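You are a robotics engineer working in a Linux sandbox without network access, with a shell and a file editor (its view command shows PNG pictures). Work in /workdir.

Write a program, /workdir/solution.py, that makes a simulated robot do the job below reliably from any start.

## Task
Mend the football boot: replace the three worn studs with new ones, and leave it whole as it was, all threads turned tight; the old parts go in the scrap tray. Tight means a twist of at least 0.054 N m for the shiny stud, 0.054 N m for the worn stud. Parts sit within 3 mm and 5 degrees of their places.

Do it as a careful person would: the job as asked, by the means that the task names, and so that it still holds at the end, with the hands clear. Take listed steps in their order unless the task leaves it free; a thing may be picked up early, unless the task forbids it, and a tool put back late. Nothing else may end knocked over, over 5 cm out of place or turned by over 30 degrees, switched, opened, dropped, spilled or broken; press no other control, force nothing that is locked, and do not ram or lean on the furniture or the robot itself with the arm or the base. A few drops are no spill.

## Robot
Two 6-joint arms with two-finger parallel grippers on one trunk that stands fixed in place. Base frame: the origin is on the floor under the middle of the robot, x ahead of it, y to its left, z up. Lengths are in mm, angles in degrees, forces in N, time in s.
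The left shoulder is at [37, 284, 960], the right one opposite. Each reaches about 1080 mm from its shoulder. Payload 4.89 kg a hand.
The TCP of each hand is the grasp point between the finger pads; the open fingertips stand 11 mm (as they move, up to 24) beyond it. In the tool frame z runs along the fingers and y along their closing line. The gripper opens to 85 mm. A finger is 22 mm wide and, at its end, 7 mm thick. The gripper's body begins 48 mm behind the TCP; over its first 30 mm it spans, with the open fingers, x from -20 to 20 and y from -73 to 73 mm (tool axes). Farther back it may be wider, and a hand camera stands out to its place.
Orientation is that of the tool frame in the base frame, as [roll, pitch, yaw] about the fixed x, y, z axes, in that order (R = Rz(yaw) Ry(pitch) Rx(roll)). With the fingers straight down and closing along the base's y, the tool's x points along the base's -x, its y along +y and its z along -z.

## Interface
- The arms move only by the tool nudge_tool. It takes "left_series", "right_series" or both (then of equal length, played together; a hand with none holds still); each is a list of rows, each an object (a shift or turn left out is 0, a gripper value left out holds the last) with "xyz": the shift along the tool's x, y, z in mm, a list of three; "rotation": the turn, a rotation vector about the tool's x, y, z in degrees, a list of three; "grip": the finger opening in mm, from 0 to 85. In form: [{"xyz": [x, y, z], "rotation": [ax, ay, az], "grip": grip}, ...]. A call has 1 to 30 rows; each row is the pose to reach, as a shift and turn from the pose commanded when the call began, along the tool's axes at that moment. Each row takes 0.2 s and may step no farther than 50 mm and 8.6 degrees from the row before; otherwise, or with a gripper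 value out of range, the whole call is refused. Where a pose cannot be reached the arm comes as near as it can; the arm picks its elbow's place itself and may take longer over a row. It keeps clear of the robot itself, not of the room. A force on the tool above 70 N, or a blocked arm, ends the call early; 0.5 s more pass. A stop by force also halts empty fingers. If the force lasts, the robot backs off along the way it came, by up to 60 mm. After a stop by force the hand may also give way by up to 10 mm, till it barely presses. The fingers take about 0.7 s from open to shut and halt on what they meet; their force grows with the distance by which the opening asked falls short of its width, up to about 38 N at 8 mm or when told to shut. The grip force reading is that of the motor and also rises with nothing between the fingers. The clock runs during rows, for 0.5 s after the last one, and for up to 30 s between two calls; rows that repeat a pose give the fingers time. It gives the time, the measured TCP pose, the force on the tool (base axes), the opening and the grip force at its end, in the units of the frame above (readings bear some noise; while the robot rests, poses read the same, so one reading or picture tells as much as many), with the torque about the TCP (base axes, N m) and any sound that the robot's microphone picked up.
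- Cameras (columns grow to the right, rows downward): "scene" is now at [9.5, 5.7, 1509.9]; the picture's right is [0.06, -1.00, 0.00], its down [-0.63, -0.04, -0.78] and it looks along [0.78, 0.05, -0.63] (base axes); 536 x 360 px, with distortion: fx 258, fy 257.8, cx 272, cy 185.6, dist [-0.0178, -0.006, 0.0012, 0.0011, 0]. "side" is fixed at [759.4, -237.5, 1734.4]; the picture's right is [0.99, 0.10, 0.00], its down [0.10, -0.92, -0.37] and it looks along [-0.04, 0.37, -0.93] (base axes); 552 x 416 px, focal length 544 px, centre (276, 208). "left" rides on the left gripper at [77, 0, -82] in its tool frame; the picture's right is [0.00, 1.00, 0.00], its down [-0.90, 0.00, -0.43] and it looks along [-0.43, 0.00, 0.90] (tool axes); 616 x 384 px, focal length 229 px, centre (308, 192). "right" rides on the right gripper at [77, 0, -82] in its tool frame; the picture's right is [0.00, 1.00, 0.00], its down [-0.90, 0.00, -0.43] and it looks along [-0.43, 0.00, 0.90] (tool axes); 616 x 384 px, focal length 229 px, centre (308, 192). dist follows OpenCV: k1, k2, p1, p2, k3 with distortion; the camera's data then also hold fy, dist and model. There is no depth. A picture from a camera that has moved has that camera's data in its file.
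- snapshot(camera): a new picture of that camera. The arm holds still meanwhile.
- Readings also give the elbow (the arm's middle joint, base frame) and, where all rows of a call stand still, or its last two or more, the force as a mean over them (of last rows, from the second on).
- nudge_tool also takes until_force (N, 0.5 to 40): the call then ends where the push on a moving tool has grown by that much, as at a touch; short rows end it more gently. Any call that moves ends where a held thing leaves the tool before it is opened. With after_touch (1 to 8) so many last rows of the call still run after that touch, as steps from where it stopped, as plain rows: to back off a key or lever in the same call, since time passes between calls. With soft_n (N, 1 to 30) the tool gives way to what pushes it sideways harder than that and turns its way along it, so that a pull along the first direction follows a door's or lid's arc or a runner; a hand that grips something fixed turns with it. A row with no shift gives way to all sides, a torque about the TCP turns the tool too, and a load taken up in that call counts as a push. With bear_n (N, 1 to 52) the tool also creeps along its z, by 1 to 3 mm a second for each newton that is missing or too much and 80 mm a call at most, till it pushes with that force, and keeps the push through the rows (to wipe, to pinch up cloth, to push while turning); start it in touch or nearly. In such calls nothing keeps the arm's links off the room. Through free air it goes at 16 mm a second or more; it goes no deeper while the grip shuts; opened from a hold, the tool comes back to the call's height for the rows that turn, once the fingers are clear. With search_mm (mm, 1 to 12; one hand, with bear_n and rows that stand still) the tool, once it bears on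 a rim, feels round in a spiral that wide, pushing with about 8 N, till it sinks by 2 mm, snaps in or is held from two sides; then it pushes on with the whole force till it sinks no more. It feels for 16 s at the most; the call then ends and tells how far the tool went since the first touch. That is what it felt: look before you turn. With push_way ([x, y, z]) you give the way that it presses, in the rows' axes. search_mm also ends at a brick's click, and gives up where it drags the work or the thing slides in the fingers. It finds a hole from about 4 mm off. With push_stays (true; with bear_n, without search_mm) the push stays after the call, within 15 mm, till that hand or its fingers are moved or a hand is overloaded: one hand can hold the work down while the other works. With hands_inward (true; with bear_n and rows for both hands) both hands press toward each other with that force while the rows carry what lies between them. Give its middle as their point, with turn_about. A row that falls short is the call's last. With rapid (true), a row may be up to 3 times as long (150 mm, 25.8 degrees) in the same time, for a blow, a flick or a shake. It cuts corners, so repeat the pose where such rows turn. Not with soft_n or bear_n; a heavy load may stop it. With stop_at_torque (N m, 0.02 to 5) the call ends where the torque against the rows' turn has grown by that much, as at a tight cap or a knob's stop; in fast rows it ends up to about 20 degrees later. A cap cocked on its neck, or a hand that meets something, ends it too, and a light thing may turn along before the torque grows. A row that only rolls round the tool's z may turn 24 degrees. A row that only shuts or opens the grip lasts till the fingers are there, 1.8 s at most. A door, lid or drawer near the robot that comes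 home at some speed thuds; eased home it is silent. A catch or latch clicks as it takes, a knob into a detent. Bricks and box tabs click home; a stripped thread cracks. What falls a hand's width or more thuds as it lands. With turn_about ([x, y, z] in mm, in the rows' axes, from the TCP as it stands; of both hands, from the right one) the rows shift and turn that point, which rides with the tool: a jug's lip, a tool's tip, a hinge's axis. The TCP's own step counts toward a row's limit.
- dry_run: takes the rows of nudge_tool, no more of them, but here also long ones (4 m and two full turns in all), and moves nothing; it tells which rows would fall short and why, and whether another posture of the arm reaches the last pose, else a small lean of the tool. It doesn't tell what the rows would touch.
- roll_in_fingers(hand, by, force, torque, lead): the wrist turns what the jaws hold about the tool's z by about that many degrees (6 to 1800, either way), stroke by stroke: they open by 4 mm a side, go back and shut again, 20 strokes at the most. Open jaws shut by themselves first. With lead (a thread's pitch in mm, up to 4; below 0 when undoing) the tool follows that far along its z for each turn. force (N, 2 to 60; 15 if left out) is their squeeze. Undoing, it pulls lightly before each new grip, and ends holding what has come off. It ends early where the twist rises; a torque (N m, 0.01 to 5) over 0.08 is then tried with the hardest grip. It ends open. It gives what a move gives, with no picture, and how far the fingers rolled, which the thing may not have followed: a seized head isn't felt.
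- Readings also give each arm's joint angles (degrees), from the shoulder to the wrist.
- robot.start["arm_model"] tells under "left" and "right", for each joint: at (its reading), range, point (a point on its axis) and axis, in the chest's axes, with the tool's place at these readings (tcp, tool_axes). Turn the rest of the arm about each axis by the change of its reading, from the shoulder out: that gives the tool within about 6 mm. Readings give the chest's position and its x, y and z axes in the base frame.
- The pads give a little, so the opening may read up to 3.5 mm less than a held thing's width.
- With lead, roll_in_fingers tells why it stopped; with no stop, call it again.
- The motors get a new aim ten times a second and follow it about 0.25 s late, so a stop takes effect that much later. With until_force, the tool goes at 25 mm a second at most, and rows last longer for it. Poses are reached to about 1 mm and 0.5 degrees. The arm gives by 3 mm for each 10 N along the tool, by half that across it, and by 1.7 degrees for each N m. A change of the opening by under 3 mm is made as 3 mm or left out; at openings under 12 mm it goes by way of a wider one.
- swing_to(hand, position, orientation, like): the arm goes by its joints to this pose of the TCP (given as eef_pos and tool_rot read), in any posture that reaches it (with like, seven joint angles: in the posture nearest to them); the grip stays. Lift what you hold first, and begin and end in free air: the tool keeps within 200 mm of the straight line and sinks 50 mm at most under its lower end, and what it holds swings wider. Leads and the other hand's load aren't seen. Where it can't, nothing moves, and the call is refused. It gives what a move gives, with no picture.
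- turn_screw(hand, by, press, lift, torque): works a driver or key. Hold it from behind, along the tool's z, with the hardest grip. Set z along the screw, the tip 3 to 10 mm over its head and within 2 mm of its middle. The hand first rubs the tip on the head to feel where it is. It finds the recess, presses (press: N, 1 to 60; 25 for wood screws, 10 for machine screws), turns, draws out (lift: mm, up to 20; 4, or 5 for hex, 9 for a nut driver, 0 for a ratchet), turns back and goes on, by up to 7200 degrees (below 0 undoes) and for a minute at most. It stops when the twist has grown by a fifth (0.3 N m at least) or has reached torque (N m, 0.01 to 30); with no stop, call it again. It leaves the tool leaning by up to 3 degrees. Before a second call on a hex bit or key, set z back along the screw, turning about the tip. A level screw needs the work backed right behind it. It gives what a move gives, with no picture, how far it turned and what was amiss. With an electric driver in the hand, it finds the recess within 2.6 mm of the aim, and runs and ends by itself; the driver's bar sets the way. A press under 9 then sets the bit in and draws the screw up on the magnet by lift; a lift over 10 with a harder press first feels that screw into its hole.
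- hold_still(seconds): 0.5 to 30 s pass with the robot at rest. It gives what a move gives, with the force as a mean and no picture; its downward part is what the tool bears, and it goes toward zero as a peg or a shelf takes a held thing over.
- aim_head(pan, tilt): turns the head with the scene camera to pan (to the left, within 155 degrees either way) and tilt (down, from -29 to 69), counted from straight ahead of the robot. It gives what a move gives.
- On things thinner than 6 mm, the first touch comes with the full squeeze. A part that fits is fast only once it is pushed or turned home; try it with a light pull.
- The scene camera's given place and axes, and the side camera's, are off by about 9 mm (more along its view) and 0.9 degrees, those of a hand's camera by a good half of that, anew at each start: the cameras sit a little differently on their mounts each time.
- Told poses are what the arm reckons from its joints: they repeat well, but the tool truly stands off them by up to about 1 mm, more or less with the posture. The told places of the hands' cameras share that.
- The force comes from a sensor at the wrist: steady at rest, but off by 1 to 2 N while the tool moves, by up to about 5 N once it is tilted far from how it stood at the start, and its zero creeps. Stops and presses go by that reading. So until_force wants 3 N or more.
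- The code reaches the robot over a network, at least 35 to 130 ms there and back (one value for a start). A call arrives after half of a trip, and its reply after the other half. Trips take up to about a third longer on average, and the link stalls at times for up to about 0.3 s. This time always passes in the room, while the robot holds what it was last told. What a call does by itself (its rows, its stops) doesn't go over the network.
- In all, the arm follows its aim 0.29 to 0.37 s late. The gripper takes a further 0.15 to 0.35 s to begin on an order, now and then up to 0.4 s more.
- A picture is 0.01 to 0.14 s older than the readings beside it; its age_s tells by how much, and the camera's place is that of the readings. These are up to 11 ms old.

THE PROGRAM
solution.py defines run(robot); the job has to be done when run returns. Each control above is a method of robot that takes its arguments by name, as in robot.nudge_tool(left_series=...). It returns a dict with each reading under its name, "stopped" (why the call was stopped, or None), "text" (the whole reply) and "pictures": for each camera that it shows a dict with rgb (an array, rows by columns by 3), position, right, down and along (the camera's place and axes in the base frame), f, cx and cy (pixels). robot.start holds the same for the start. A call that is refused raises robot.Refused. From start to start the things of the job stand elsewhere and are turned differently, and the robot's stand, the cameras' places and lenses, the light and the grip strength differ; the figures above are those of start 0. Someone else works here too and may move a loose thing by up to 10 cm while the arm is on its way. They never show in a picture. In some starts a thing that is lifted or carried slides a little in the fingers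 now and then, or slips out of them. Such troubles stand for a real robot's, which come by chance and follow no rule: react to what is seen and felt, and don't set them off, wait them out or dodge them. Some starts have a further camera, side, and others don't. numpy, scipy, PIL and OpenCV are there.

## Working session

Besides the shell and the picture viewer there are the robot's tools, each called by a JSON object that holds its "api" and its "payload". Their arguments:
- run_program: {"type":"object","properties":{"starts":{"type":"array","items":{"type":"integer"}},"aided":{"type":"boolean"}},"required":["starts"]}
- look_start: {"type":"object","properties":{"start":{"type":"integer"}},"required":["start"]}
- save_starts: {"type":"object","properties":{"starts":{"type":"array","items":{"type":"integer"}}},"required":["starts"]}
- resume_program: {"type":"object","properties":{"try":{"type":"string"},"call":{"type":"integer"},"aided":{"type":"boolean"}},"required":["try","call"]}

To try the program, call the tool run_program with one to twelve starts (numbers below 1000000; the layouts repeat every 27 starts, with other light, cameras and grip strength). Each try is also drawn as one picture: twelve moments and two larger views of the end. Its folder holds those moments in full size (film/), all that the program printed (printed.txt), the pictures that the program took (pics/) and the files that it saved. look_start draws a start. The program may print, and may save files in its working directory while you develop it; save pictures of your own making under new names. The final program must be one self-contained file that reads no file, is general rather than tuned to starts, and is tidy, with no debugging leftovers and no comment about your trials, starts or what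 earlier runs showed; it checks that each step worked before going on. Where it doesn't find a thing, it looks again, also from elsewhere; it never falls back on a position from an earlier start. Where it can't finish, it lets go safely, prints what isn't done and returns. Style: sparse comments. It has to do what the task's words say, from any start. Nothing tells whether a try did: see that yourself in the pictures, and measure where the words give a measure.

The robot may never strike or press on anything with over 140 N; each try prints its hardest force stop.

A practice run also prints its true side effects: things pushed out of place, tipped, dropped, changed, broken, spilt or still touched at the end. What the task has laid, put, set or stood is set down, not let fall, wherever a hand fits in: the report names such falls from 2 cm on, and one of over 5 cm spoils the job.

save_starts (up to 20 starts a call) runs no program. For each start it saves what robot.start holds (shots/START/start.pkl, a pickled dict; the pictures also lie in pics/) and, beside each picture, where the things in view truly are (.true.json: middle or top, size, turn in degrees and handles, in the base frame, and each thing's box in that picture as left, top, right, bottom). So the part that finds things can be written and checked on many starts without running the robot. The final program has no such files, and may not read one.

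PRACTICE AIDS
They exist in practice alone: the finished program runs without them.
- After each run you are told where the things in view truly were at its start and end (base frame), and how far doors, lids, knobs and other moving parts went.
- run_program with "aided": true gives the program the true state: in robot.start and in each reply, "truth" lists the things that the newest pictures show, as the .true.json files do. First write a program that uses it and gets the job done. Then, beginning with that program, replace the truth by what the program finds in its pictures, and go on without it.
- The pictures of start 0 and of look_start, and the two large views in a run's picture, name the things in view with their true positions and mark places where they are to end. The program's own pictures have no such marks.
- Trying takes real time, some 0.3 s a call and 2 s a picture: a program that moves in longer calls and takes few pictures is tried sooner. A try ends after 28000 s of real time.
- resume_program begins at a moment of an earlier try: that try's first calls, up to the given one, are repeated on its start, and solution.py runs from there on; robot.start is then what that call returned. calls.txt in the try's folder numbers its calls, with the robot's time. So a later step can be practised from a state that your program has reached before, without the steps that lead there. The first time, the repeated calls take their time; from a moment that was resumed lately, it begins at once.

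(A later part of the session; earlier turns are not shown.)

```bash
cd /workdir; cat src/e_plan.py src/f_turn.py
```

```text
# ---------------------------------------------------------------- planning

NARROW, HOVER = 28.0, 30.0      # the fingers' usual opening, and the height from which they come down


def leaning_hands(yaws, leans):
    """Hand orientations: each yaw with each lean toward each side."""
    yaw, lean, way = np.vstack([grid(yaws, [lean], range(0, 360, 30) if lean else [0]) for lean in leans]).T
    return turn(heading(way), lean) @ hand_axes(yaw)


def placed(local, P, R):
    return P[:, None].astype(np.float32) + local.astype(np.float32) @ R.transpose(0, 2, 1).astype(np.float32)


def lowest(R, opening):
    """The height of the hand's lowest point over the TCP."""
    balls = hand_balls(opening, 60)
    return (R[:, 2] @ balls[:, :3].T - balls[:, 3]).min(1)


def way_in(R):
    """The way nearest to straight down that runs along the pads."""
    return unit(R[..., 2, 1:2] * R[..., 1] - UP)


def runs(good):
    """For each place in a ring of flags, how many in a row are set from there on."""
    twice = np.r_[good, good, False]
    return np.array([min(np.argmin(twice[k:]), len(good)) for k in range(len(good))])


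class Planner:
    """Chooses poses and ways that an arm reaches and that keep off the things on the bench."""

    def __init__(self, bench, arm):
        self.bench, self.arm = bench, arm

    def clearance(self, P, R, opening, spacing=11, skip=(), held=None, table=True):
        balls = hand_balls(round(opening), spacing)
        if held:
            balls = np.vstack([balls, np.c_[held.at(held.shape.hull), np.zeros(len(held.shape.hull))]])
        least = []
        for k in range(0, len(P), 500):
            points = placed(balls[:, :3], P[k:k + 500], R[k:k + 500])
            room = self.bench.room(points, skip)
            room = np.minimum(room, points[..., 2] - self.bench.mat) if table else room
            links = self.arm.posture(P[k:k + 500], R[k:k + 500])[2]
            links = np.minimum(self.bench.room(links, skip), links[..., 2] - self.bench.mat)
            least.append(np.minimum((room - balls[:, 3]).min(1), np.where(links < 60, 2 * (links - 54), 60).min(1)))
        return np.concatenate(least) if least else np.zeros(0)

    def route(self, goal, opening):
        """Straight legs from where the hand is to a pose."""
        arm, bench = self.arm, self.bench
        room = lambda P, R: self.clearance(P, R, opening, held=arm.held)

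        def free(a, b):
            P, R = arm.line(a, b, 10, 4)
            gaps = room(np.vstack([a[0], P]), np.vstack([a[1][None], R]))
            return arm.reaches(P, R, 2)[2:].all() and gaps.min() >= min(12, gaps[0] - 1.5, gaps[-1] - 1.5)

        def stations(p, R):
            middle, axes = bench.boot_frame()
            aside = axes[:, 1] * np.sign((p - middle) @ axes[:, 1])
            inward = heading(bearing(arm.base - p))
            P = np.array([p - back * R[:, 2] + away * aside + pull * inward
                          for back, away in ((0, 0), (50, 0), (30, 50)) for pull in (0, 70, 150)])
            heights = bench.mat + 60, bench.mat + 110, bench.boss + 60, bench.boss + 110
            P = np.unique([np.maximum(P, [-9999, -9999, z]) for z in heights], axis=0)
            P = P.reshape(-1, 3)
            axes = np.broadcast_to(R, (len(P), 3, 3))
            return [(p, R)] + [(q, R) for q in P[arm.reaches(P, axes) & (room(P, axes) > 14)] if length(q - p) > 15]

        start = (arm.p, arm.R)
        if free(start, goal):
            return [goal]
        outs, ins = stations(*start), stations(*goal)
        leaves = functools.lru_cache(None)(lambda i: i == 0 or free(start, outs[i]))
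        arrives = functools.lru_cache(None)(lambda j: j == 0 or free(ins[j], goal))

        def cost(pair):
            way = np.array([start[0], outs[pair[0]][0], ins[pair[1]][0], goal[0]])
            return length(np.diff(way, axis=0)).sum() + (4 * bench.exposure(way).max() if arm.held else 0)

        for i, j in sorted(itertools.product(range(len(outs)), range(len(ins))), key=cost):
            if leaves(i) and arrives(j) and free(outs[i], ins[j]):
                return [outs[i]] * (i > 0) + [ins[j]] + [goal] * (j > 0)
        raise Trouble("the %s hand finds no free way" % arm.side)

    def viewpoint(self, target, distance, taken, floor):
        """A pose, above a floor, whose camera sees the target from a side unlike those taken."""
        arm = self.arm
        R = leaning_hands(range(0, 360, 20), (0, 12, 24, 36))
        sides = R @ [np.sin(np.radians(12)), 0, -np.cos(np.radians(12))]
        cost = 0.04 * np.abs(arm.posture(target, R)[0][:, 3] - arm.posture(arm.p, arm.R)[0][3])
        cost += 0.3 * between(sides, UP) - np.min([np.minimum(between(sides, other), 38) for other in taken] or [0], 0)
        found = []
        for far in distance * np.array([1, 1.2, 1.45]):
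            P = target + far * sides - R @ [77, 0, -82]
            along = np.arange(16, far, 8)
            sight = self.bench.room(target + sides[:, None] * along[:, None]) - np.minimum(0.35 * along - 5, 12)
            good = np.flatnonzero(arm.reaches(P, R, 20) & (sight.min(1) > 0) & (P[:, 2] + lowest(R, round(arm.width)) > floor))
            good = good[self.clearance(P[good], R[good], arm.width, 22, held=arm.held) > 20]
            extra = 40 * far / distance + (self.bench.exposure(P) if arm.held else np.zeros(len(P)))
            found += [(cost[k] + extra[k], (P[k], R[k]), sides[k]) for k in good]
        return min(found, key=lambda choice: choice[0], default=(0, None, None))[1:]

    def strokes(self, socket):
        """How to turn a stud from above: (sweep, lowest yaw, the hand's pose at yaw 0 from the stud's foot)."""
        plans, yaws = [], np.arange(0, 360, 4)
        for lean in (0, 8, -8, 14, -14, 20, -20, 26, -26):
            tipped = hand_axes(0, lean)
            corner = np.array([11.0 * np.sign(lean), 0, fingertip(FLATS)])
            p = 2.0 * UP - 6.5 * np.sign(lean) * heading(0) - tipped @ corner
            P, R = socket.place + turn(UP, yaws) @ p, turn(UP, yaws) @ tipped
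            good = self.arm.reaches(P + THREAD * UP, R, 14) & self.arm.reaches(P + HOVER * UP, R, 5)
            good &= self.clearance(P, R, NARROW, 5.5, ("boot",)) > 2
            sweeps = 4 * (runs(good) - 1)
            if sweeps.max() >= 68:
                plans.append((min(sweeps.max(), 300) - 3 * abs(lean), (sweeps.max(), yaws[sweeps.argmax()], (p, tipped))))
        return max(plans, key=lambda plan: plan[0], default=(0, None))

    def insertion(self, held, socket, margin):
        """The hand's pose in which a held stud stands on the socket, and how far it can turn from there."""
        yaws = np.arange(360, 0, -5)
        R = turn(UP, yaws) @ held.axes.T
        P = socket.place + THREAD * UP - R @ held.place
        room = np.minimum(self.clearance(P, R, NARROW, 5.5), 7) - margin
        room[~(self.arm.reaches(P, R, 14) & self.arm.reaches(P + HOVER * UP, R, 6))] = -1
        sideways = np.abs(self.arm.posture(P, R)[0][:, 2])
        plans = [(np.roll(room, -k)[:count + 1].min(), count, k) for count in (9, 12, 16) for k in range(len(yaws))]
        plans = [(2.5 * least ** 0.5 + count / 4 - sideways[k] / 60, count, k) for least, count, k in plans if least > 0]
        if not plans:
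            return None
        merit, count, k = max(plans)
        return merit, (P[k], R[k]), 5 * count

    def rate_grasps(self, stud, R, shift, opening, straight, most):
        """Merits, places and soundness of grasps that reach down to what a stud lies on; shift is along tool x and y."""
        local = (stud.at(stud.shape.hull) - stud.middle) @ R
        ends = local[..., 1].min(1), local[..., 1].max(1)
        touching = [np.exp(-np.abs(local[..., 1] - end[:, None]) / 0.4) for end in ends]
        contacts = np.array([np.einsum("nk,nkd->nd", w, local) / w.sum(1, keepdims=True) for w in touching])
        offset = np.c_[contacts[..., 0].mean(0) + shift[:, 0], np.mean(ends, 0) + shift[:, 1], np.zeros(len(R))]
        P = stud.middle + np.einsum("nij,nj->ni", R, offset)
        depth = (stud.level + 0.8 - P[:, 2] - lowest(R, opening)) / R[:, 2, 2]
        P += depth[:, None] * R[:, :, 2]
        gap = (opening - ends[1] + ends[0]) / 2 - np.abs(shift[:, 1])
        cover = np.minimum(depth + fingertip(FLATS) - contacts[..., 2], 11 - np.abs(contacts[..., 0] - offset[:, 0])).min(0)
        merit = np.minimum(cover, 5) + 0.8 * np.minimum(gap, 4.2) - 0.15 * gap - np.abs(shift) @ [0.1, 0.2]
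        lack = np.maximum((0.3 if straight else 1.8) - cover, 0) + np.maximum(1.8 - gap, 0)
        if straight:
            slant = between(R[:, :, 2], -stud.axes[:, 2])
            edge = (placed(grid(np.linspace(-11, 11, 12), [0], [fingertip(FLATS)]), P, R) - stud.place) @ stud.axes
            jutting = -edge[..., 2] - np.where(length(edge[..., :2]) < 7.5, 2.4, 5.5)
            merit -= slant / 12 + 0.7 * np.maximum(jutting.max(1) + 1.5, 0)
            lack += np.maximum(jutting, 0).max(1) + np.maximum(slant - 58, 0)
        else:
            merit -= between(unit(contacts[1] - contacts[0]), [0, 1, 0]) / 12 + between(R[:, :, 2], -UP) / 25
        back, lifted = P - HOVER * way_in(R), P + HOVER * UP
        lack += 50 * ~(self.arm.reaches(P, R) & self.arm.reaches(back, R, 5) & self.arm.reaches(lifted, R, 5))
        keep = np.argsort(-(merit - 4 * lack))[:most]
        keep = keep[lack[keep] < 3]
        skip = (stud.support,) if stud.support != "tray" else ()
        room = np.min([self.clearance(at[keep], R[keep], wide, spacing, skip, table=False) for at, wide, spacing in
                       ((P, opening, 4), (P, FLATS + 4, 6), (back, opening, 11))], 0)
        lack = lack[keep] + np.maximum(1.2 - room, 0)
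        return keep, merit[keep] + 1.3 * np.minimum(room, 4.5) - 4 * lack, P[keep], lack == 0

    def grasps(self, stud, straight, attempt=0):
        """Grasps of a loose stud, the best first: (merit, place, axes, opening).

        Straight ones close square on the hexagon and leave the thread free to go into a socket."""
        dice, found = np.random.default_rng([stud.tries, attempt]), []
        axis = stud.axes[:, 2]
        if straight:
            square = bearing(stud.axes[:, 1]) + np.arange(0, 360, 60) if abs(axis[2]) > 0.95 else bearing(axis) + np.array([0, 180])
            yaw, pitch, shift = grid(square, range(-64, 65, 4), np.arange(-8, 8.1, 0.5 if len(square) == 2 else 2)).T
            first = hand_axes(yaw, pitch), np.c_[shift, 0 * shift]
        else:
            lean = dice.normal(size=(6000, 3)) * [16, 16, 0]
            first = turn(lean, 1) @ hand_axes(dice.uniform(0, 360, len(lean))), dice.normal(size=(len(lean), 2)) * [4, 1]
        for opening in (25, 29) if straight else (25, 29, 33):
            R, shift = first
            for spread in (0,) if straight else (1, 0.6, 0.3, 0):
                keep, merit, P, sound = self.rate_grasps(stud, R, shift, opening, straight, 900 if R is first[0] else 400)
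                found += [(merit[k], P[k], R[keep[k]], opening) for k in np.flatnonzero(sound)]
                best = np.repeat(keep[np.argsort(-merit)[:25]], 16)
                if not (spread and len(best)):
                    break
                R = turn(dice.normal(size=(len(best), 3)) * [3, 3, 7] * spread, 1) @ R[best]
                shift = shift[best] + dice.normal(size=(len(best), 2)) * [1.5, 0.7] * spread
        if not (found or straight) and attempt < 3:
            return self.grasps(stud, straight, attempt + 1)
        return sorted(found, key=lambda grasp: -grasp[0])

    def free_places(self):
        """Spots on the mat, the best first, and for each the way that a stud's tip should point for a straight grasp."""
        bench = self.bench
        inside = cv2.distanceTransform(bench.mat_area, cv2.DIST_L2, 5)[::12, ::12]
        spots = np.c_[np.argwhere(inside > 28)[:, ::-1] * 12 + bench.corner, np.full(np.sum(inside > 28), bench.mat)]
        room = bench.room(spots + 5 * UP)
        safety = np.minimum(room, 45) / 5 + np.minimum(inside[inside > 28], 60) / 5 - length(spots - self.arm.p) / 30
        safety -= 8 * sum(length(spots - place) < 25 for place in bench.awkward)
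        spots, safety, ways = spots[room > 24], safety[room > 24], np.arange(0, 360, 15)
        good = 0
        for pitch in (-60, -48):
            R = np.tile(hand_axes(ways, pitch), (len(spots), 1, 1))
            P = np.repeat(spots, len(ways), 0) + 10 * UP - 24 * R[:, :, 2]
            free = self.arm.reaches(P, R, 20) & (self.clearance(P, R, NARROW, 22, table=False) > 5)
            good = good + free.reshape(len(spots), len(ways)) / 2
        merit = (good > 0) * (sum(np.roll(good, k, 1) * (4 - abs(k)) for k in range(-3, 4)) + safety[:, None] + 10)
        best = [k for k in np.argsort(-merit.max(1)) if merit[k].any()][:10]
        return spots[best], heading(ways[merit[best].argmax(1)])

    def tray_places(self):
        """Spots on the tray's floor, the roomiest first."""
        local = grid(range(-32, 33, 8), range(-12, 13, 12), [Bench.TRAY_FLOOR])
        spots = self.bench.boxes["tray"].at(local)
        walls, studs = (self.bench.room(spots + 5 * UP, (skip,)) for skip in ("scrapped", "tray"))
        merit = np.minimum(walls, 16) + 1.5 * np.minimum(studs, 16) + np.abs(local) @ [0.2, -0.1, 0]
        return spots[np.argsort(-merit)[:12]]

    def setting_down(self, spots, ways=None):
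        """The pose in which the held stud touches down at one of the spots, if so asked with its tip pointing a way."""
        arm, held, opening = self.arm, self.arm.held, round(self.arm.width + 9)
        R = leaning_hands(range(0, 360, 15), (0, 10, 20, 32, 45))
        under = (R[:, 2] @ held.at(held.shape.hull).T).min(1)
        fall = np.maximum(under - lowest(R, opening), 0)
        choices = []
        for k, spot in enumerate(spots):
            P = spot - (R @ held.at(held.shape.middle)) * [1, 1, 0] + (fall - under)[:, None] * UP
            cost = 1.5 * fall + between(R[:, :, 2], -UP) / 10 + np.abs(arm.posture(P, R)[0][:, 3]) / 60 + k / 2
            cost += 0 if ways is None else between(R @ held.axes[:, 2], ways[k]) / 3
            good = np.flatnonzero((fall < 10) & arm.reaches(P, R) & arm.reaches(P + (HOVER + 10) * UP, R, 5))
            good = good[np.argsort(cost[good])[:300]]
            room = np.min([self.clearance(P[good] + rise * UP, R[good], opening, 7, held=held, table=False) for rise in (0, HOVER + 10)], 0)
            for j, gap in zip(good[room > 3], room[room > 3]):
                choices.append((cost[j] - min(gap, 8), P[j], R[j]))
        return min(choices, key=lambda choice: choice[0])[1:] if choices else None


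# ---------------------------------------------------------------- turning a stud in its socket

TURNING_GRIP, TIGHT = 10.0, 0.14        # the opening asked while turning; the twist to reach, in N m


def holds_fast(arm, unloaded):
    """Pulls lightly, on and on while the force grows: whether what the fingers hold is fast. If so the hand goes back."""
    p, pull = arm.p.copy(), 0.0
    for rise in np.arange(2, 10, 1.5):
        arm.play([(p + rise * UP, arm.R)] * 3)
        before, pull = pull, unloaded - arm.force[2]
        print("   pull %.1f: %.1f" % (rise, pull))  #D
        if pull > 3.5:
            arm.go(p)
            return True
        if rise >= 5 and pull < before + 1:
            break
    return False


class Strokes:
    """Turns the stud in a socket from above; sense 1 undoes it, -1 drives it in."""

    def __init__(self, arm, socket, plan, sense):
        self.arm, self.socket, self.sense = arm, socket, sense
        sweep, low, self.hand = plan
        self.first, self.last = (low, low + sweep)[::sense]
        self.step = 20 if between(self.hand[1][:, 2], -UP) < 1 else 8
        self.yaw = self.square(2)

    def square(self, later=0):
        """The first yaw of the sweep, or a later one, at which the pads face two flats."""
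        ahead = self.sense * (self.socket.flat - 90 - self.first + self.sense) % 60 - 1
        return self.first + self.sense * (ahead + 60 * min(later, (abs(self.last - self.first) - ahead) // 60))

    def pose(self, lift=0.0):
        spin = turn(UP, self.yaw)
        return self.socket.place + spin @ self.hand[0] + (self.socket.rise() + lift) * UP, spin @ self.hand[1]

    def advance(self, yaw):
        if self.arm.grip < FLATS:
            self.socket.turns_in -= yaw - self.yaw
            self.socket.flat += yaw - self.yaw
        self.yaw = yaw
        return self.pose()

    def swing(self, yaw, step=None, **options):
        """Turns the hand about the stud, following the thread while the fingers are shut."""
        start = self.yaw
        yaws = np.linspace(start, yaw, int(np.ceil(abs(yaw - start) / (step or self.step))) + 1)
        stopped = self.arm.play([self.advance(y) for y in yaws], **options)
        if stopped:
            middle = (start + yaw) / 2
            self.advance(middle + (bearing(self.arm.axes[:, 1]) - 90 - middle + 180) % 360 - 180)
            if not options:
                raise Trouble("a stroke was stopped")
        return stopped

    def grip(self, later=0):
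        """Takes a new grip, and feels where the stud's middle is."""
        arm, socket = self.arm, self.socket
        if arm.grip < FLATS:
            arm.set_grip(NARROW - 2)
        self.swing(self.square(later))
        self.idle, self.unloaded = self.twist(), arm.force[2]
        arm.play([(*self.pose(), TURNING_GRIP), self.pose()])
        if not FLATS - 3.5 < arm.width < FLATS + 3.5:
            raise Trouble("the fingers missed the stud")
        across = heading(self.yaw + 90)
        print("   grip %.0f w%.1f e%.1f F%s" % (socket.turns_in, arm.width, (arm.at - socket.place) @ across, arm.force)) if later or abs((arm.at - socket.place) @ across) > 0.6 or arm.width > 16.5 else None  #D
        socket.place = socket.place + across * ((arm.at - socket.place) @ across)

    def take_hold(self):
        arm, (p, R) = self.arm, self.pose()
        arm.settle(p + HOVER * UP, R)
        if arm.touch(p + np.arange(HOVER, -1, -2)[:, None] * UP, R):
            raise Trouble("a finger came down on the boot")
        for later in (2, 1):
            self.grip(later)

    def twist(self):
        """The torque on the hand about the stud's axis."""
        arm = self.arm
        return arm.torque[2] + np.cross(arm.at - self.socket.place, arm.force)[2] / 1000

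    def undo(self):
        """Ends with the free stud in the fingers."""
        while self.socket.turns_in > -1200:
            self.grip()
            self.swing(self.last)
            if self.socket.turns_in < 500 and not holds_fast(self.arm, self.unloaded):
                return
        self.socket.turns_in = HOME / 2
        raise Trouble("a worn stud does not come out")

    def drive_home(self):
        """Tells whether the stud is tight; if not, it had not taken the thread and is in the fingers."""
        socket, tested = self.socket, False
        while socket.turns_in < HOME + 900:
            self.grip()
            brisk = max(self.last, self.yaw - max(HOME - 150 - socket.turns_in, 0))
            stopped = brisk < self.yaw - 1 and self.swing(brisk, stop_at_torque=0.12)
            if not stopped and self.yaw > self.last + 1:
                stopped = self.swing(self.last, 4, stop_at_torque=0.08)
            if (stopped or socket.turns_in > HOME - 300 and self.twist() - self.idle > 0.06) and self.tighten():
                return True
            if not tested and not holds_fast(self.arm, self.unloaded):
                return False
            tested = socket.turns_in < HOME + 300
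        raise Trouble("a new stud does not get tight")

    def tighten(self):
        """Goes on in small steps while the twist rises, till it is enough."""
        for step in range(30):
            twist = self.twist() - self.idle
            if twist > TIGHT:
                self.arm.rest(0.5)
                twist = (twist + self.twist() - self.idle) / 2
            print("   twist %.0f %.3f w%.1f" % (self.socket.turns_in, twist, self.arm.width), self.arm.force)  #D
            if step and twist > TIGHT:
                if self.socket.turns_in < HOME - 500:
                    raise Trouble("a new stud jams")
                return True
            if step > 5 and twist < 0.02 or self.yaw < self.last - 2:
                break
            self.swing(self.yaw - (1.5 if twist > 0.04 else 2.5))
        return False
```

```bash
cd /workdir; sed -n 1,290p src/g_job.py
```

```text
# ---------------------------------------------------------------- the job

class Job:
    def __init__(self, robot):
        self.robot = robot
        self.mishaps = Trouble, robot.Refused, ValueError, IndexError, cv2.error
        self.arms = [Arm(robot, side) for side in ("left", "right")]
        self.arm = self.bench = None
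        self.surveyed = self.inspected = False
        self.lost_at = []

    @property
    def planner(self):
        return Planner(self.bench, self.arm)

    # -- getting about

    def travel(self, goal, opening=None):
        arm = self.arm
        if opening and abs(opening - arm.grip) > 0.5:
            arm.set_grip(opening)
        arm.sync()
        poses, at = [], (arm.p, arm.R)
        for station in self.planner.route(goal, arm.width):
            poses += [*zip(*arm.line(at, station, 25 if arm.held else 40)), station]
            at = station
        arm.parked = False
        stopped = arm.play(poses)
        if arm.held:
            self.check_held()
        if stopped or length(arm.at - goal[0]) > 5:
            raise Trouble("the %s hand did not get through: %s" % (arm.side, stopped))

    def lift(self, height=HOVER):
        arm = self.arm
        if arm.held:
            self.draw(arm.p + np.linspace(0, height, 7)[1:, None] * UP)
        else:
            arm.go(arm.p + height * UP, step=8)

    def draw(self, path):
        """Lifts the held stud from where it sat, but lets go of it if it turns out to be fast."""
        arm = self.arm
        stopped = arm.play([(p, arm.R) for p in path], until_force=10)
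        self.check_held()
        if stopped:
            arm.held = None
            self.lost_at.append(arm.at.copy())
            raise Trouble("a stud does not come free")

    def check_held(self):
        arm = self.arm
        if arm.reply["stopped"]:
            arm.rest(1.0)
        if arm.width < 9:
            arm.held = None
            self.lost_at.append(arm.at.copy())
            raise Trouble("a stud slipped out of the fingers")

    def park(self, arm):
        if not arm.parked:
            self.arm = arm
            self.travel((arm.base * [1, 0.9, 1] + [420, 0, 200], hand_axes(0)))
            arm.parked = True

    def use(self, arm):
        """Makes an arm the working one, with the other out of its way."""
        for other in self.arms:
            if other is not arm:
                self.park(other)
        self.arm = arm
        if not (arm.calibrated and self.surveyed):
            self.survey()

    def nearest_arm(self, place):
        return min(self.arms, key=lambda arm: length(arm.base - place) - 40 * (arm is self.arm))

    # -- looking

    def pictures(self, target, distance, count, floor=0.0):
        views, taken = [], []
        self.bench.enter()
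        for _ in range(count):
            pose, side = self.planner.viewpoint(target, distance, taken, floor)
            if pose:
                self.travel(pose)
                views.append(self.arm.look())
                taken.append(side)
        return views

    def glance(self):
        """Finds the sole roughly with the head's camera, taking it to lie a little below the shoulders."""
        level = self.arms[0].base[2] - 60
        for pan in (None, 0, -35, 35, -70, 70):
            if pan is not None:
                for arm in self.arms:
                    arm.go(arm.base * [1, 0.9, 1] + [420, 0, 200], hand_axes(0))
                self.robot.aim_head(pan=pan, tilt=40)
            view = View(self.robot.snapshot(camera="scene")["pictures"]["scene"])
            for outline in outlines(tinted(cv2.blur(view.rgb, (3, 3)), "sole from afar"), 1, 2):
                sole = view.on_plane(outline, level)
                wide, long = sorted(cv2.minAreaRect(sole[:, :2].astype(np.float32))[1])
                if 190 < long < 380 and 60 < wide < 190:
                    self.bench = Bench(sole.mean(0))
                    self.bench.sole = sole
                    self.bench.enter()
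                    return
        raise Trouble("the boot is not to be seen")

    def survey(self):
        """Looks the bench over from above; the first time, an arm's camera is calibrated on these pictures."""
        arm, bench = self.arm, self.bench
        fresh = "plate" not in bench.boxes
        if not arm.calibrated:
            arm.set_grip(85)
        middle, axes = bench.boot_frame()
        views = [v for x in (-55, 55) for v in self.pictures(middle + x * axes[:, 0], 250, 3, bench.boss + 60)]
        if len(views) < 3:
            raise Trouble("the %s camera cannot be brought over the boot" % arm.side)
        if fresh:
            bench.sole = bench.find_sole(views)
            middle, axes = bench.boot_frame()
        for x, y in ((60, 130), (-100, 130), (-100, -130), (60, -130)):
            views += self.pictures(middle + axes @ [x, y, -bench.LAST], 300, 2, bench.boss + 45)
        if not arm.calibrated:
            calibrate(arm, views)
        if fresh:
            bench.find_sockets(views)
            bench.find_plate(views)
        else:
            bench.find_boot_again(views)
        for name in ("rack", "tray"):
            bench.find_box(views, name)
        for view in views:
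            view.maps = {}
        arm.overview = views
        bench.find_clutter([view for each in self.arms for view in each.overview])
        bench.enter()
        arm.set_grip(NARROW)
        self.surveyed = True
        print("survey", arm.side, len(views), arm.lens.round(1), "boss %.1f mat %.1f" % (bench.boss, bench.mat), {k: b.place[:2].round() for k, b in bench.boxes.items()}, [(s.state[0], *s.place[:2].round(1)) for s in bench.sockets])  #D

    def look_at_socket(self, socket):
        bench = self.bench
        views = self.pictures(0.7 * socket.place + 0.3 * bench.boot_frame()[0] + 15 * UP, 175, 3)
        bench.track_boot(views, socket.place.copy())
        return views

    def stud_in(self, socket, views):
        """The shiny stud that the views show standing in a socket, if there is one."""
        rough = socket.place + socket.rise() * UP
        near = views_of(views, rough + 10 * UP, 4)
        if near:
            fits = [shape.fit(near, rough, turn(UP, spin), [1, 1, 0.6, 0, 0, 8]) for shape in (NEW, WORN) for spin in (0, 20, 40)]
            stud = max(fits, key=lambda f: f.score)
            print("   stud in: %.2f" % stud.score, stud.shape is NEW, (stud.place - rough).round(1), "flat %.0f" % ((bearing(stud.axes[:, 0]) - socket.flat + 30) % 60 - 30))  #D
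            return stud if stud.shape is NEW and stud.score > 0.6 and length(stud.place - rough) < 5 else None

    def tray(self):
        if "tray" not in self.bench.boxes:
            raise Trouble("the tray has not been seen")
        return self.bench.boxes["tray"]

    def look_at_tray(self):
        views = []
        for distance in (220, 330):
            views += self.pictures(self.tray().place + 25 * UP, distance, 2)
            if views and self.bench.find_box(views, "tray"):
                return self.bench.enter()
        raise Trouble("the tray is not where it was")

    def look_for_loose(self, place, radius, views):
        bench = self.bench
        if len(views) > 1:
            for name in ("rack", "tray"):
                if name not in bench.boxes or length(bench.boxes[name].place - place) < radius + 170:
                    bench.find_box(views, name)
            return bench.find_loose(views, place, radius)
        return []

    def look_around(self, place):
        along = self.bench.boot_frame()[1][:, 0]
        self.use(self.nearest_arm(place))
        views = [view for x in (-45, 45) for view in self.pictures(place + x * along + 20 * UP, 220, 3)]
        return self.look_for_loose(place, 135, views)

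    def look_for_lost(self):
        """Looks on the boot and on the table below where a stud was lost."""
        bench, place = self.bench, self.lost_at.pop()
        known = len(bench.loose)
        for level in (bench.boss, bench.mat):
            spot = np.r_[place[:2], level]
            if len(bench.loose) <= known and (level == bench.mat or length(bench.sole - spot).min() < 70):
                self.look_around(spot)

    def search(self, shape):
        """Looks around the rack or in the tray, then all round the boot and on it."""
        bench = self.bench
        middle, axes = bench.boot_frame()
        if shape is WORN and not self.wanted(shape):
            self.count_scrapped()
        places = [bench.boxes["rack"].place] if "rack" in bench.boxes and shape is NEW else []
        places += [middle + axes @ [x, y, -bench.LAST] for x, y in
                   ((0, -130), (-150, -100), (-150, 100), (0, 130), (150, 100), (150, -100))]
        for place in places + [middle]:
            if self.wanted(shape) or shape is WORN and not self.strays():
                return
            self.look_around(place)
        if not self.wanted(shape):
            bench.phantoms, bench.bar = [], max(bench.bar - 0.04, 0.45)
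            raise Trouble("no %s stud is to be seen" % ("new" if shape is NEW else "worn"))

    def wanted(self, shape):
        return [stud for stud in self.bench.loose if stud.shape is shape]

    def strays(self):
        """How many worn studs are out of the boot, but not in the tray."""
        return max(sum(s.mended and s.state != "worn" for s in self.bench.sockets) - len(self.bench.scrapped), 0)

    def count_scrapped(self):
        bench = self.bench
        self.use(self.nearest_arm(self.tray().place))
        self.look_at_tray()
        tray = self.tray()
        found = bench.find_loose(self.pictures(tray.place + 25 * UP, 150, 4), tray.place, 75)
        bench.scrapped = [(s.middle - tray.place) @ tray.axes for s in found if s.shape is WORN and s.support == "tray"]

    def look_at_held(self, straight=False):
        arm = self.arm
        held = fit_held_stud(arm.look(), arm.held, straight)
        print("   held %.2f w%.1f" % (held.score, arm.width), held.place.round(1), held.axes[:, 2].round(2), "moved", (held.place - arm.held.place).round(1), "%.0f" % between(held.axes[:, 2], arm.held.axes[:, 2]))  #D
        if held.score > 0.4:
            arm.held = held
        return held.score > 0.4

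    # -- picking up and setting down

    def ease(self, stud, arm, socket):
        """How good a choice a loose stud is for an arm."""
        self.bench.enter(stud)
        grasps = Planner(self.bench, arm).grasps(stud, False)
        ease = grasps[0][0] + 12 * bool(socket and self.straight_grasp(stud, arm, socket)) if grasps else -25
        ease += 25 * min(stud.score, 0.8) + 15 * (stud.support == "boot") - 3 * stud.tries
        return ease + 2 * (arm is self.arm) - length(arm.base - stud.middle) / 30

    def choose_loose(self, shape, socket=None):
        """Picks the stud that is easiest to get at, and looks at it closely."""
        bench = self.bench
        for _ in range(6):
            self.search(shape)
            if not self.wanted(shape):
                break
            stud, arm = max(itertools.product(self.wanted(shape), self.arms), key=lambda pair: self.ease(*pair, socket))
            self.use(arm)
            views = self.pictures(stud.middle + 8 * UP, 150, 3)
            near = [s for s in self.look_for_loose(stud.middle, 50, views) if length(s.middle - stud.middle) < 25]
            sure = [s for s in near if s.score > bench.bar + 0.07]
            found = [s for s in sure if s.shape is shape]
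            if found:
                return min(found, key=lambda s: length(s.middle - stud.middle))
            bench.phantoms.append(stud.middle)
            bench.loose = [s for s in bench.loose if s in sure or s is not stud and s not in near]
        raise Trouble("no stud is where it was seen")

    def straight_grasp(self, stud, arm, socket):
        """The best grasp from which the stud can go straight into the socket."""
        planner, kinds = Planner(self.bench, arm), {}
        self.bench.enter(stud)
        for grasp in planner.grasps(stud, True):
            kinds.setdefault(round(15 * stud.axes[:, 2] @ grasp[2][:, 0]), grasp)
        self.bench.enter(socket)
        plans = [(planner.insertion(stud.seen_from(*grasp[1:3]), socket, 1.5), grasp) for grasp in kinds.values()]
        return max(((plan[0] + grasp[0], grasp) for plan, grasp in plans if plan), key=lambda pair: pair[0], default=(0, None))[1]

    def pick_up(self, stud, grasp=None):
        arm, bench = self.arm, self.bench
        bench.enter(stud)
        grasp = grasp or next(iter(self.planner.grasps(stud, False)), None)
        stud.tries += 1
        bench.awkward.append(stud.middle)
        if not grasp:
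            raise Trouble("the fingers find no room beside a stud")
        merit, p, R, opening = grasp
        way = way_in(R)
        bench.enter()
        self.travel((p - HOVER * way, R), opening)
        arm.settle(p - HOVER * way, R)
        touched = arm.touch(p + np.r_[-HOVER:-4:2, -4:4.1][:, None] * way, R)
```

```bash
cd /workdir; sed -n 290,560p src/g_job.py
```

```text
        touched = arm.touch(p + np.r_[-HOVER:-4:2, -4:4.1][:, None] * way, R)
        short = (p - arm.at) @ way
        print("pick %s merit %.1f lean %.0f open %d short %.1f" % (stud.middle.round(1), merit, between(R[:, 2], -UP), opening, short), touched, arm.force)  #D
        if short < 2.5:
            arm.go(arm.p - (0.9 if touched else 2) * way)
            arm.play([(arm.p, arm.R, 0), (arm.p, arm.R)])
        if short >= 2.5 or not 11.5 < arm.width < 25.5:
            bench.phantoms += [stud.middle] * (arm.width < 9)
            arm.set_grip(opening)
            arm.go(p - HOVER * way, step=8)
            raise Trouble("the fingers did not get round a stud")
        arm.held = stud.seen_from(arm.at, arm.axes)
        bench.loose = [s for s in bench.loose if s is not stud]
        bench.enter()
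        self.draw(arm.p + 3 * UP - np.linspace(0, HOVER, 7)[:, None] * way)

    def set_down(self, pose, early=11):
        """Lowers the held stud till it touches and lets go; returns it as it lies, or None if something is in the way."""
        arm, (p, R) = self.arm, pose
        self.travel((p + (HOVER + 10) * UP, R))
        touched = arm.touch(p + np.r_[HOVER + 10:6:-3, 6:-10:-1][:, None] * UP, R)
        self.check_held()
        print("set down", touched, "%.1f" % (arm.at[2] - p[2]), arm.at)  #D
        if arm.at[2] > p[2] + early:
            return self.lift(20)
        stud, arm.held = arm.held.carried_by(arm.at, arm.axes), None
        arm.go(arm.p + 0.4 * touched * UP)
        arm.play([(arm.p, arm.R, round(arm.width + 9)), (arm.p, arm.R), (arm.p, arm.R)])
        arm.go(arm.p - HOVER * way_in(R), step=6)
        return stud

    def lay_out(self):
        """Lays the held stud on a free part of the mat, so that it can be taken straight."""
        bench = self.bench
        for _ in range(3):
            bench.enter()
            pose = self.planner.setting_down(*self.planner.free_places())
            stud = pose and self.set_down(pose)
            if stud:
                stud.score = 1.0
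                return bench.loose.append(bench.lying(stud, "table", bench.mat))
            bench.awkward += [np.r_[pose[0][:2], bench.mat]] * 2 if pose else []
        raise Trouble("the mat has no free place")

    def scrap(self):
        """Sets the held stud down in the tray: beside the others, or failing that among them."""
        bench = self.bench
        for attempt in range(3):
            self.look_at_tray()
            spots = self.planner.tray_places()[attempt:]
            if attempt == 2:
                bench.blocks.pop("scrapped", None)
            pose = self.planner.setting_down(spots)
            stud = pose and self.set_down(pose, 18 if attempt == 2 else 11)
            if stud:
                return bench.scrapped.append((stud.at(stud.shape.middle) - self.tray().place) @ self.tray().axes)
            self.look_at_held()
        raise Trouble("the hand does not get into the tray")

    # -- the steps

    def stroke_plan(self, arm, socket):
        self.bench.enter(socket)
        return Planner(self.bench, arm).strokes(socket)

    def turning_arm(self, socket, to_tray):
        """The arm that turns a stud best, and if so asked can then take it to the tray."""
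        choices = []
        for arm in self.arms:
            merit, plan = self.stroke_plan(arm, socket)
            if plan and to_tray and "tray" in self.bench.boxes:
                arm.held = Thing(WORN, np.zeros(3), np.eye(3)).seen_from(*plan[2])
                planner = Planner(self.bench, arm)
                merit -= 0 if planner.setting_down(planner.tray_places()[:3]) else 500
                arm.held = None
            choices += [(merit + 40 * (arm is self.arm), arm)] if plan else []
        if not choices:
            raise Trouble("neither hand gets at a stud in the boot")
        return max(choices, key=lambda choice: choice[0])[1]

    def take_hold(self, socket, sense):
        plan = self.stroke_plan(self.arm, socket)[1]
        if not plan:
            raise Trouble("the hand does not get at a stud in the boot")
        strokes = Strokes(self.arm, socket, plan, sense)
        print("strokes", self.arm.side, socket.place.round(1), "sweep %d lean %.0f" % (plan[0], between(plan[2][1][:, 2], -UP)), "t", self.arm.reply["time"])  #D
        self.bench.enter()
        self.travel(strokes.pose(HOVER), NARROW - 2)
        strokes.take_hold()
        return strokes

    def carry_off(self, socket):
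        """Lifts the free stud in the fingers off its socket."""
        arm = self.arm
        stud = socket.stud()
        stud.place = stud.place + 2.4 * UP
        arm.held, socket.state, socket.turns_in = stud.seen_from(arm.at, arm.axes), "empty", 0
        arm.set_grip(0)
        self.lift()

    def take_out(self, socket):
        self.use(self.turning_arm(socket, True))
        self.look_at_socket(socket)
        self.take_hold(socket, 1).undo()
        print("out at %.0f" % socket.turns_in)  #D
        self.carry_off(socket)
        self.scrap()

    def clear_away(self):
        if not self.wanted(WORN):
            return self.search(WORN)
        self.pick_up(self.choose_loose(WORN))
        self.look_at_held()
        self.scrap()

    def supply(self, socket):
        """Starts a new stud in a socket, or first lays it where it can be taken straight."""
        stud = self.choose_loose(NEW, socket)
        if self.straight_grasp(stud, self.arm, socket):
            standing = self.stud_in(socket, self.look_at_socket(socket))
            if standing and self.bench.enter_in_socket(standing):
                return
        grasp = self.straight_grasp(stud, self.arm, socket)
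        self.pick_up(stud, grasp)
        if grasp:
            self.bench.awkward.pop()
            self.start_thread(socket)
        else:
            self.look_at_held()
            self.lay_out()

    def hover(self, socket):
        """Brings the held stud upright over a socket; gives the pose in which it touches, and the room to turn."""
        self.bench.enter(socket)
        plan = self.planner.insertion(self.arm.held, socket, 0.5)
        self.bench.enter()
        if not plan:
            raise Trouble("a new stud sits badly in the fingers")
        _, (p, R), sweep = plan
        self.travel((p + HOVER * UP, R))
        return p, R, sweep

    def start_thread(self, socket):
        """Sets the held stud on a socket and turns it till a pull shows that it has taken; feels around if it has not."""
        arm = self.arm
        self.hover(socket)
        if not self.look_at_held(True):
            raise Trouble("a new stud is not to be seen in the fingers")
        p, R, sweep = self.hover(socket)
        arm.settle(p + HOVER * UP, R)
        unloaded, above = arm.rest()[2], HOVER
        for shift in [0 * UP] + [3.4 * heading(bearing(R[:, 1]) + 90 + side) for side in (0, 180, 60, 240, 120, 300)]:
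            aim = p + shift
            touched = arm.touch(aim + np.r_[above:6:-3, 5:-5.5:-0.8][:, None] * UP, R)
            self.check_held()
            print("insert", shift.round(), touched, (arm.at - aim).round(1), "sweep", sweep, "lean %.0f" % between(R[:, 2], -UP), arm.force)  #D
            if not touched or arm.at[2] > aim[2] + 6.5:
                break
            start, above = arm.at - 0.5 * UP - socket.place, 9
            path = [(socket.place + turn(UP, -by) @ start - by * PITCH / 360 * UP, turn(UP, -by) @ R) for by in range(0, sweep + 1, 5)]
            stopped = arm.play(path)
            self.check_held()
            if holds_fast(arm, unloaded):
                socket.state, socket.turns_in = "started", angle_between(R, arm.axes)
                socket.flat, arm.held = bearing((arm.axes @ arm.held.axes)[:, 0]), None
                arm.set_grip(NARROW)
                return self.lift()
            if stopped:
                break
            arm.play([(at + 6 * UP, axes) for at, axes in path[::-1]])
        self.lift()
        raise Trouble("a new stud does not take the thread")

    def drive_home(self, socket):
        self.use(self.turning_arm(socket, False))
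        stud = self.stud_in(socket, self.look_at_socket(socket))
        if not stud:
            socket.state, socket.turns_in = "empty", 0
            self.lost_at.append(socket.place.copy())
            raise Trouble("a new stud did not stay in its socket")
        socket.place, socket.flat = np.r_[stud.place[:2], socket.place[2]], bearing(stud.axes[:, 0])
        if self.take_hold(socket, -1).drive_home():
            print("tight at %.0f" % socket.turns_in)  #D
            socket.state, socket.turns_in = "sound", HOME
            self.arm.set_grip(NARROW - 2)
            self.lift()
        else:
            self.carry_off(socket)
            self.start_thread(socket)

    def inspect(self):
        """Sees that each socket holds a shiny stud, and that the worn ones lie in the tray."""
        for socket in (s for s in self.bench.sockets if s.mended):
            if not self.stud_in(socket, self.look_at_socket(socket)):
                raise Trouble("a new stud is not to be seen in its socket")
        self.count_scrapped()
        self.inspected = not self.strays()

    def open_steps(self):
        """What is still to be done, the most pressing first, each as a method and its arguments."""
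        if not self.bench:
            return [(self.glance,)]
        if not self.surveyed:
            return [(self.use, self.nearest_arm(self.bench.boot_frame()[0]))]
        sockets = sorted(self.bench.sockets, key=lambda socket: -socket.place[0])
        steps = [(self.drive_home, s) for s in sockets if s.state == "started"]
        steps += [(self.look_for_lost,)] * bool(self.lost_at) + [(self.clear_away,)] * bool(self.strays())
        steps += [(self.take_out, s) for s in sockets if s.state == "worn"]
        steps += [(self.supply, s) for s in sockets if s.state == "empty"]
        return steps or [(self.inspect,)] * (not self.inspected)

    def free_hand(self):
        """Lets go safely, whatever the hand was doing."""
        arm = self.arm
        arm.rest(0.5)
        arm.sync()
        if arm.held and arm.width > 9:
            try:
                return self.lay_out()
            except self.mishaps as trouble:
                print("Trouble:", trouble)
            if arm.held:
                arm.touch(arm.p - np.arange(3, 400, 3)[:, None] * UP, arm.R)
        if arm.held:
            self.lost_at.append(arm.at.copy())
        arm.held = None
        if arm.width < NARROW - 3:
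            arm.set_grip(NARROW)
        if arm.p[2] < self.bench.boss + 60:
            self.lift()

    def work(self):
        """Takes the steps one by one; one that keeps failing is put off, and in the end given up."""
        setbacks = collections.Counter()
        for _ in range(70):
            step = min(self.open_steps(), key=lambda step: setbacks[step] // 2, default=None)
            if not step or setbacks[step] >= 6:
                return
            self.begin(step)  #D
            try:
                step[0](*step[1:])
            except self.mishaps as trouble:
                print("Trouble:", trouble)
                isinstance(trouble, Trouble) or __import__("traceback").print_exc(file=__import__("sys").stdout)  #D
                setbacks[step] += 1
                self.surveyed = False
                if self.arm:
                    self.free_hand()

    def left_to_do(self):
        if not (self.bench and self.bench.sockets):
            return ["the worn studs were not found"]
        words = {"worn": "a worn stud is still in the boot", "empty": "a socket is empty", "started": "a new stud is not tight"}
        return ([words[s.state] for s in self.bench.sockets if s.state in words]
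                + ["a worn stud is not in the tray"] * self.strays())


def run(robot):
    job = Job(robot)
    job.work()
    for arm in job.arms if job.bench else ():
        try:
            job.park(arm)
        except job.mishaps as trouble:
            print("Trouble:", trouble)
    left = job.left_to_do()
    print("Not done: " + "; ".join(left) if left else "The boot is mended.")
```

```bash
cd /workdir; cat dev/hook.py; grep -c . runs/016_start*/printed.txt; grep -h "Trouble" runs/016_start*/printed.txt | sort | uniq -c; ls runs/016_start34; du -sh runs; df -h . | tail -1
```

```text
# ================= development hooks
import pickle, time, traceback, sys, io
np.set_printoptions(precision=2, suppress=True, linewidth=200, legacy="1.25")
class Spy:
    def __init__(s, robot): s.r=robot; s.start=robot.start; s.Refused=robot.Refused; s.last=robot.start; s.n=0; s.log=[]; s.truth=robot.start.get('truth')
    def __getattr__(s, name):
        f=getattr(s.r,name)
        def g(**k):
            s.n+=1
            if s.last['time']>CAP: raise Cap()
            o=f(**k)
            if name=='snapshot':
                c=k['camera']; s.truth=o.get('truth')
                s.log.append(dict(n=s.n,cam=c,pic={a:b for a,b in o['pictures'][c].items() if a!='rgb'},truth=s.truth,state={a:b for a,b in s.last.items() if a not in('pictures','truth','arm_model')}))
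            else:
                s.last=o
                extra=[l for l in o['text'].split('\n') if any(w in l.lower() for w in('sound','heard','thud','crack','click','short'))]
                if extra: print('   [%d]'%s.n,' | '.join(extra)[:200])
            return o
        return g
class Pick(pickle.Pickler):
    def persistent_id(s,o):
        if isinstance(o,Spy): return 'robot'
        if o is NEW: return 'NEW'
        if o is WORN: return 'WORN'
        if isinstance(o,type) and o.__name__ in globals() and globals()[o.__name__] is o: return 'class '+o.__name__
def unpick(fn,robot):
    u=pickle.Unpickler(open(fn,'rb')); u.persistent_load=lambda k: robot if k=='robot' else globals()[k.split()[-1]]
    return u.load()
def true_studs(job):
    return [t for t in job.robot.truth or [] if 'stud' in t['name'] and 'rack' not in t['name'] and 'centre' in t]
class Cap(Exception): pass
def _begin(job,step):
    print('== [%d] t=%s'%(job.robot.n,job.robot.last['time']),step[0].__name__,*[s.place[:2].round() for s in step[1:] if isinstance(s,Socket)],flush=True)
    if job.bench and SAVE:
        try:
            j=copy.copy(job); j.bench=copy.copy(job.bench); j.bench.blocks={k:v for k,v in job.bench.blocks.items() if 'clutter' in k}
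            j.arms=[copy.copy(a) for a in job.arms]; j.arm=j.arms[job.arms.index(job.arm)] if job.arm else None
            for a in j.arms: a.overview=[]; a.reply=None
            f=io.BytesIO(); Pick(f).dump(j)
            import zlib; open('state_%d.z'%job.robot.n,'wb').write(zlib.compress(f.getvalue(),1))
        except Exception as e: print('nosave',e)
Job.begin=_begin
_held=Job.look_at_held
def _look_at_held(job,*a):
    r=_held(job,*a); arm=job.arm
    for t in true_studs(job):
        if length(np.array(t['centre'])-arm.at)<45:
            h=arm.held; print('      true centre err (tool)',(h.at([0,0,7 if h.shape is NEW else 3.7])-(np.array(t['centre'])-arm.at)@arm.axes).round(1),'tilt',t['tilt'],'mine %.0f'%between((arm.axes@h.axes)[:,2],UP))
    return r
Job.look_at_held=_look_at_held
_choose=Job.choose_loose
def _choose_loose(job,shape,socket=None):
    s=_choose(job,shape,socket); T=true_studs(job)
    if T:
        t=min(T,key=lambda t:length(s.middle-t['centre'])); print('      true err',(s.at([0,0,7 if shape is NEW else 3.7])-t['centre']).round(1),'tilt',t['tilt'])
    return s
Job.choose_loose=_choose_loose
_inspect=Job.inspect
def _insp(job):
    _inspect(job)
    if OLD and job.inspected:
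        for s in job.bench.sockets:
            if not s.mended:
                try:
                    job.use(job.turning_arm(s,False)); job.look_at_socket(s); st=job.take_hold(s,-1); st.grip(); print('OLD',s.place.round(),st.tighten(),s.turns_in); job.arm.set_grip(26); job.lift()
                except Trouble as t: print('old',t); job.free_hand()
Job.inspect=_insp
_run=run
def run(robot):
    robot=Spy(robot); t0=time.time()
    try:
        if RESUME:
            import zlib; open('/tmp/_state','wb').write(zlib.decompress(open(RESUME,'rb').read())); job=unpick('/tmp/_state',robot)
            for a in job.arms: a.read(robot.start)
            job.bench.enter(); job.work(); print(job.left_to_do())
        else: _run(robot)
    except Exception: traceback.print_exc(file=sys.stdout)
    print('wall %.0f cpu %.0f sim %s'%(time.time()-t0,time.process_time(),robot.last['time']))
    pickle.dump(robot.log,open('log.pkl','wb'))
runs/016_start30/printed.txt:150
runs/016_start34/printed.txt:187
runs/016_start36/printed.txt:167
runs/016_start37/printed.txt:171
runs/016_start44/printed.txt:193
runs/016_start46/printed.txt:156
runs/016_start47/printed.txt:151
runs/016_start48/printed.txt:187
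runs/016_start49/printed.txt:157
runs/016_start50/printed.txt:170
runs/016_start67/printed.txt:155
runs/016_start68/printed.txt:150
      2 Trouble: a new stud sits badly in the fingers
      1 Trouble: a stud slipped out of the fingers
      2 Trouble: the fingers did not get round a stud
calls.txt
film
film.png
log.pkl
pics
printed.txt
solution.py
state_1.z
state_148.z
state_217.z
state_286.z
state_32.z
state_320.z
state_357.z
state_458.z
state_480.z
state_536.z
state_599.z
state_619.z
state_644.z
state_673.z
state_709.z
state_768.z
2.9G	runs
/dev/vda        252G  4.9G   77G   7% /
```

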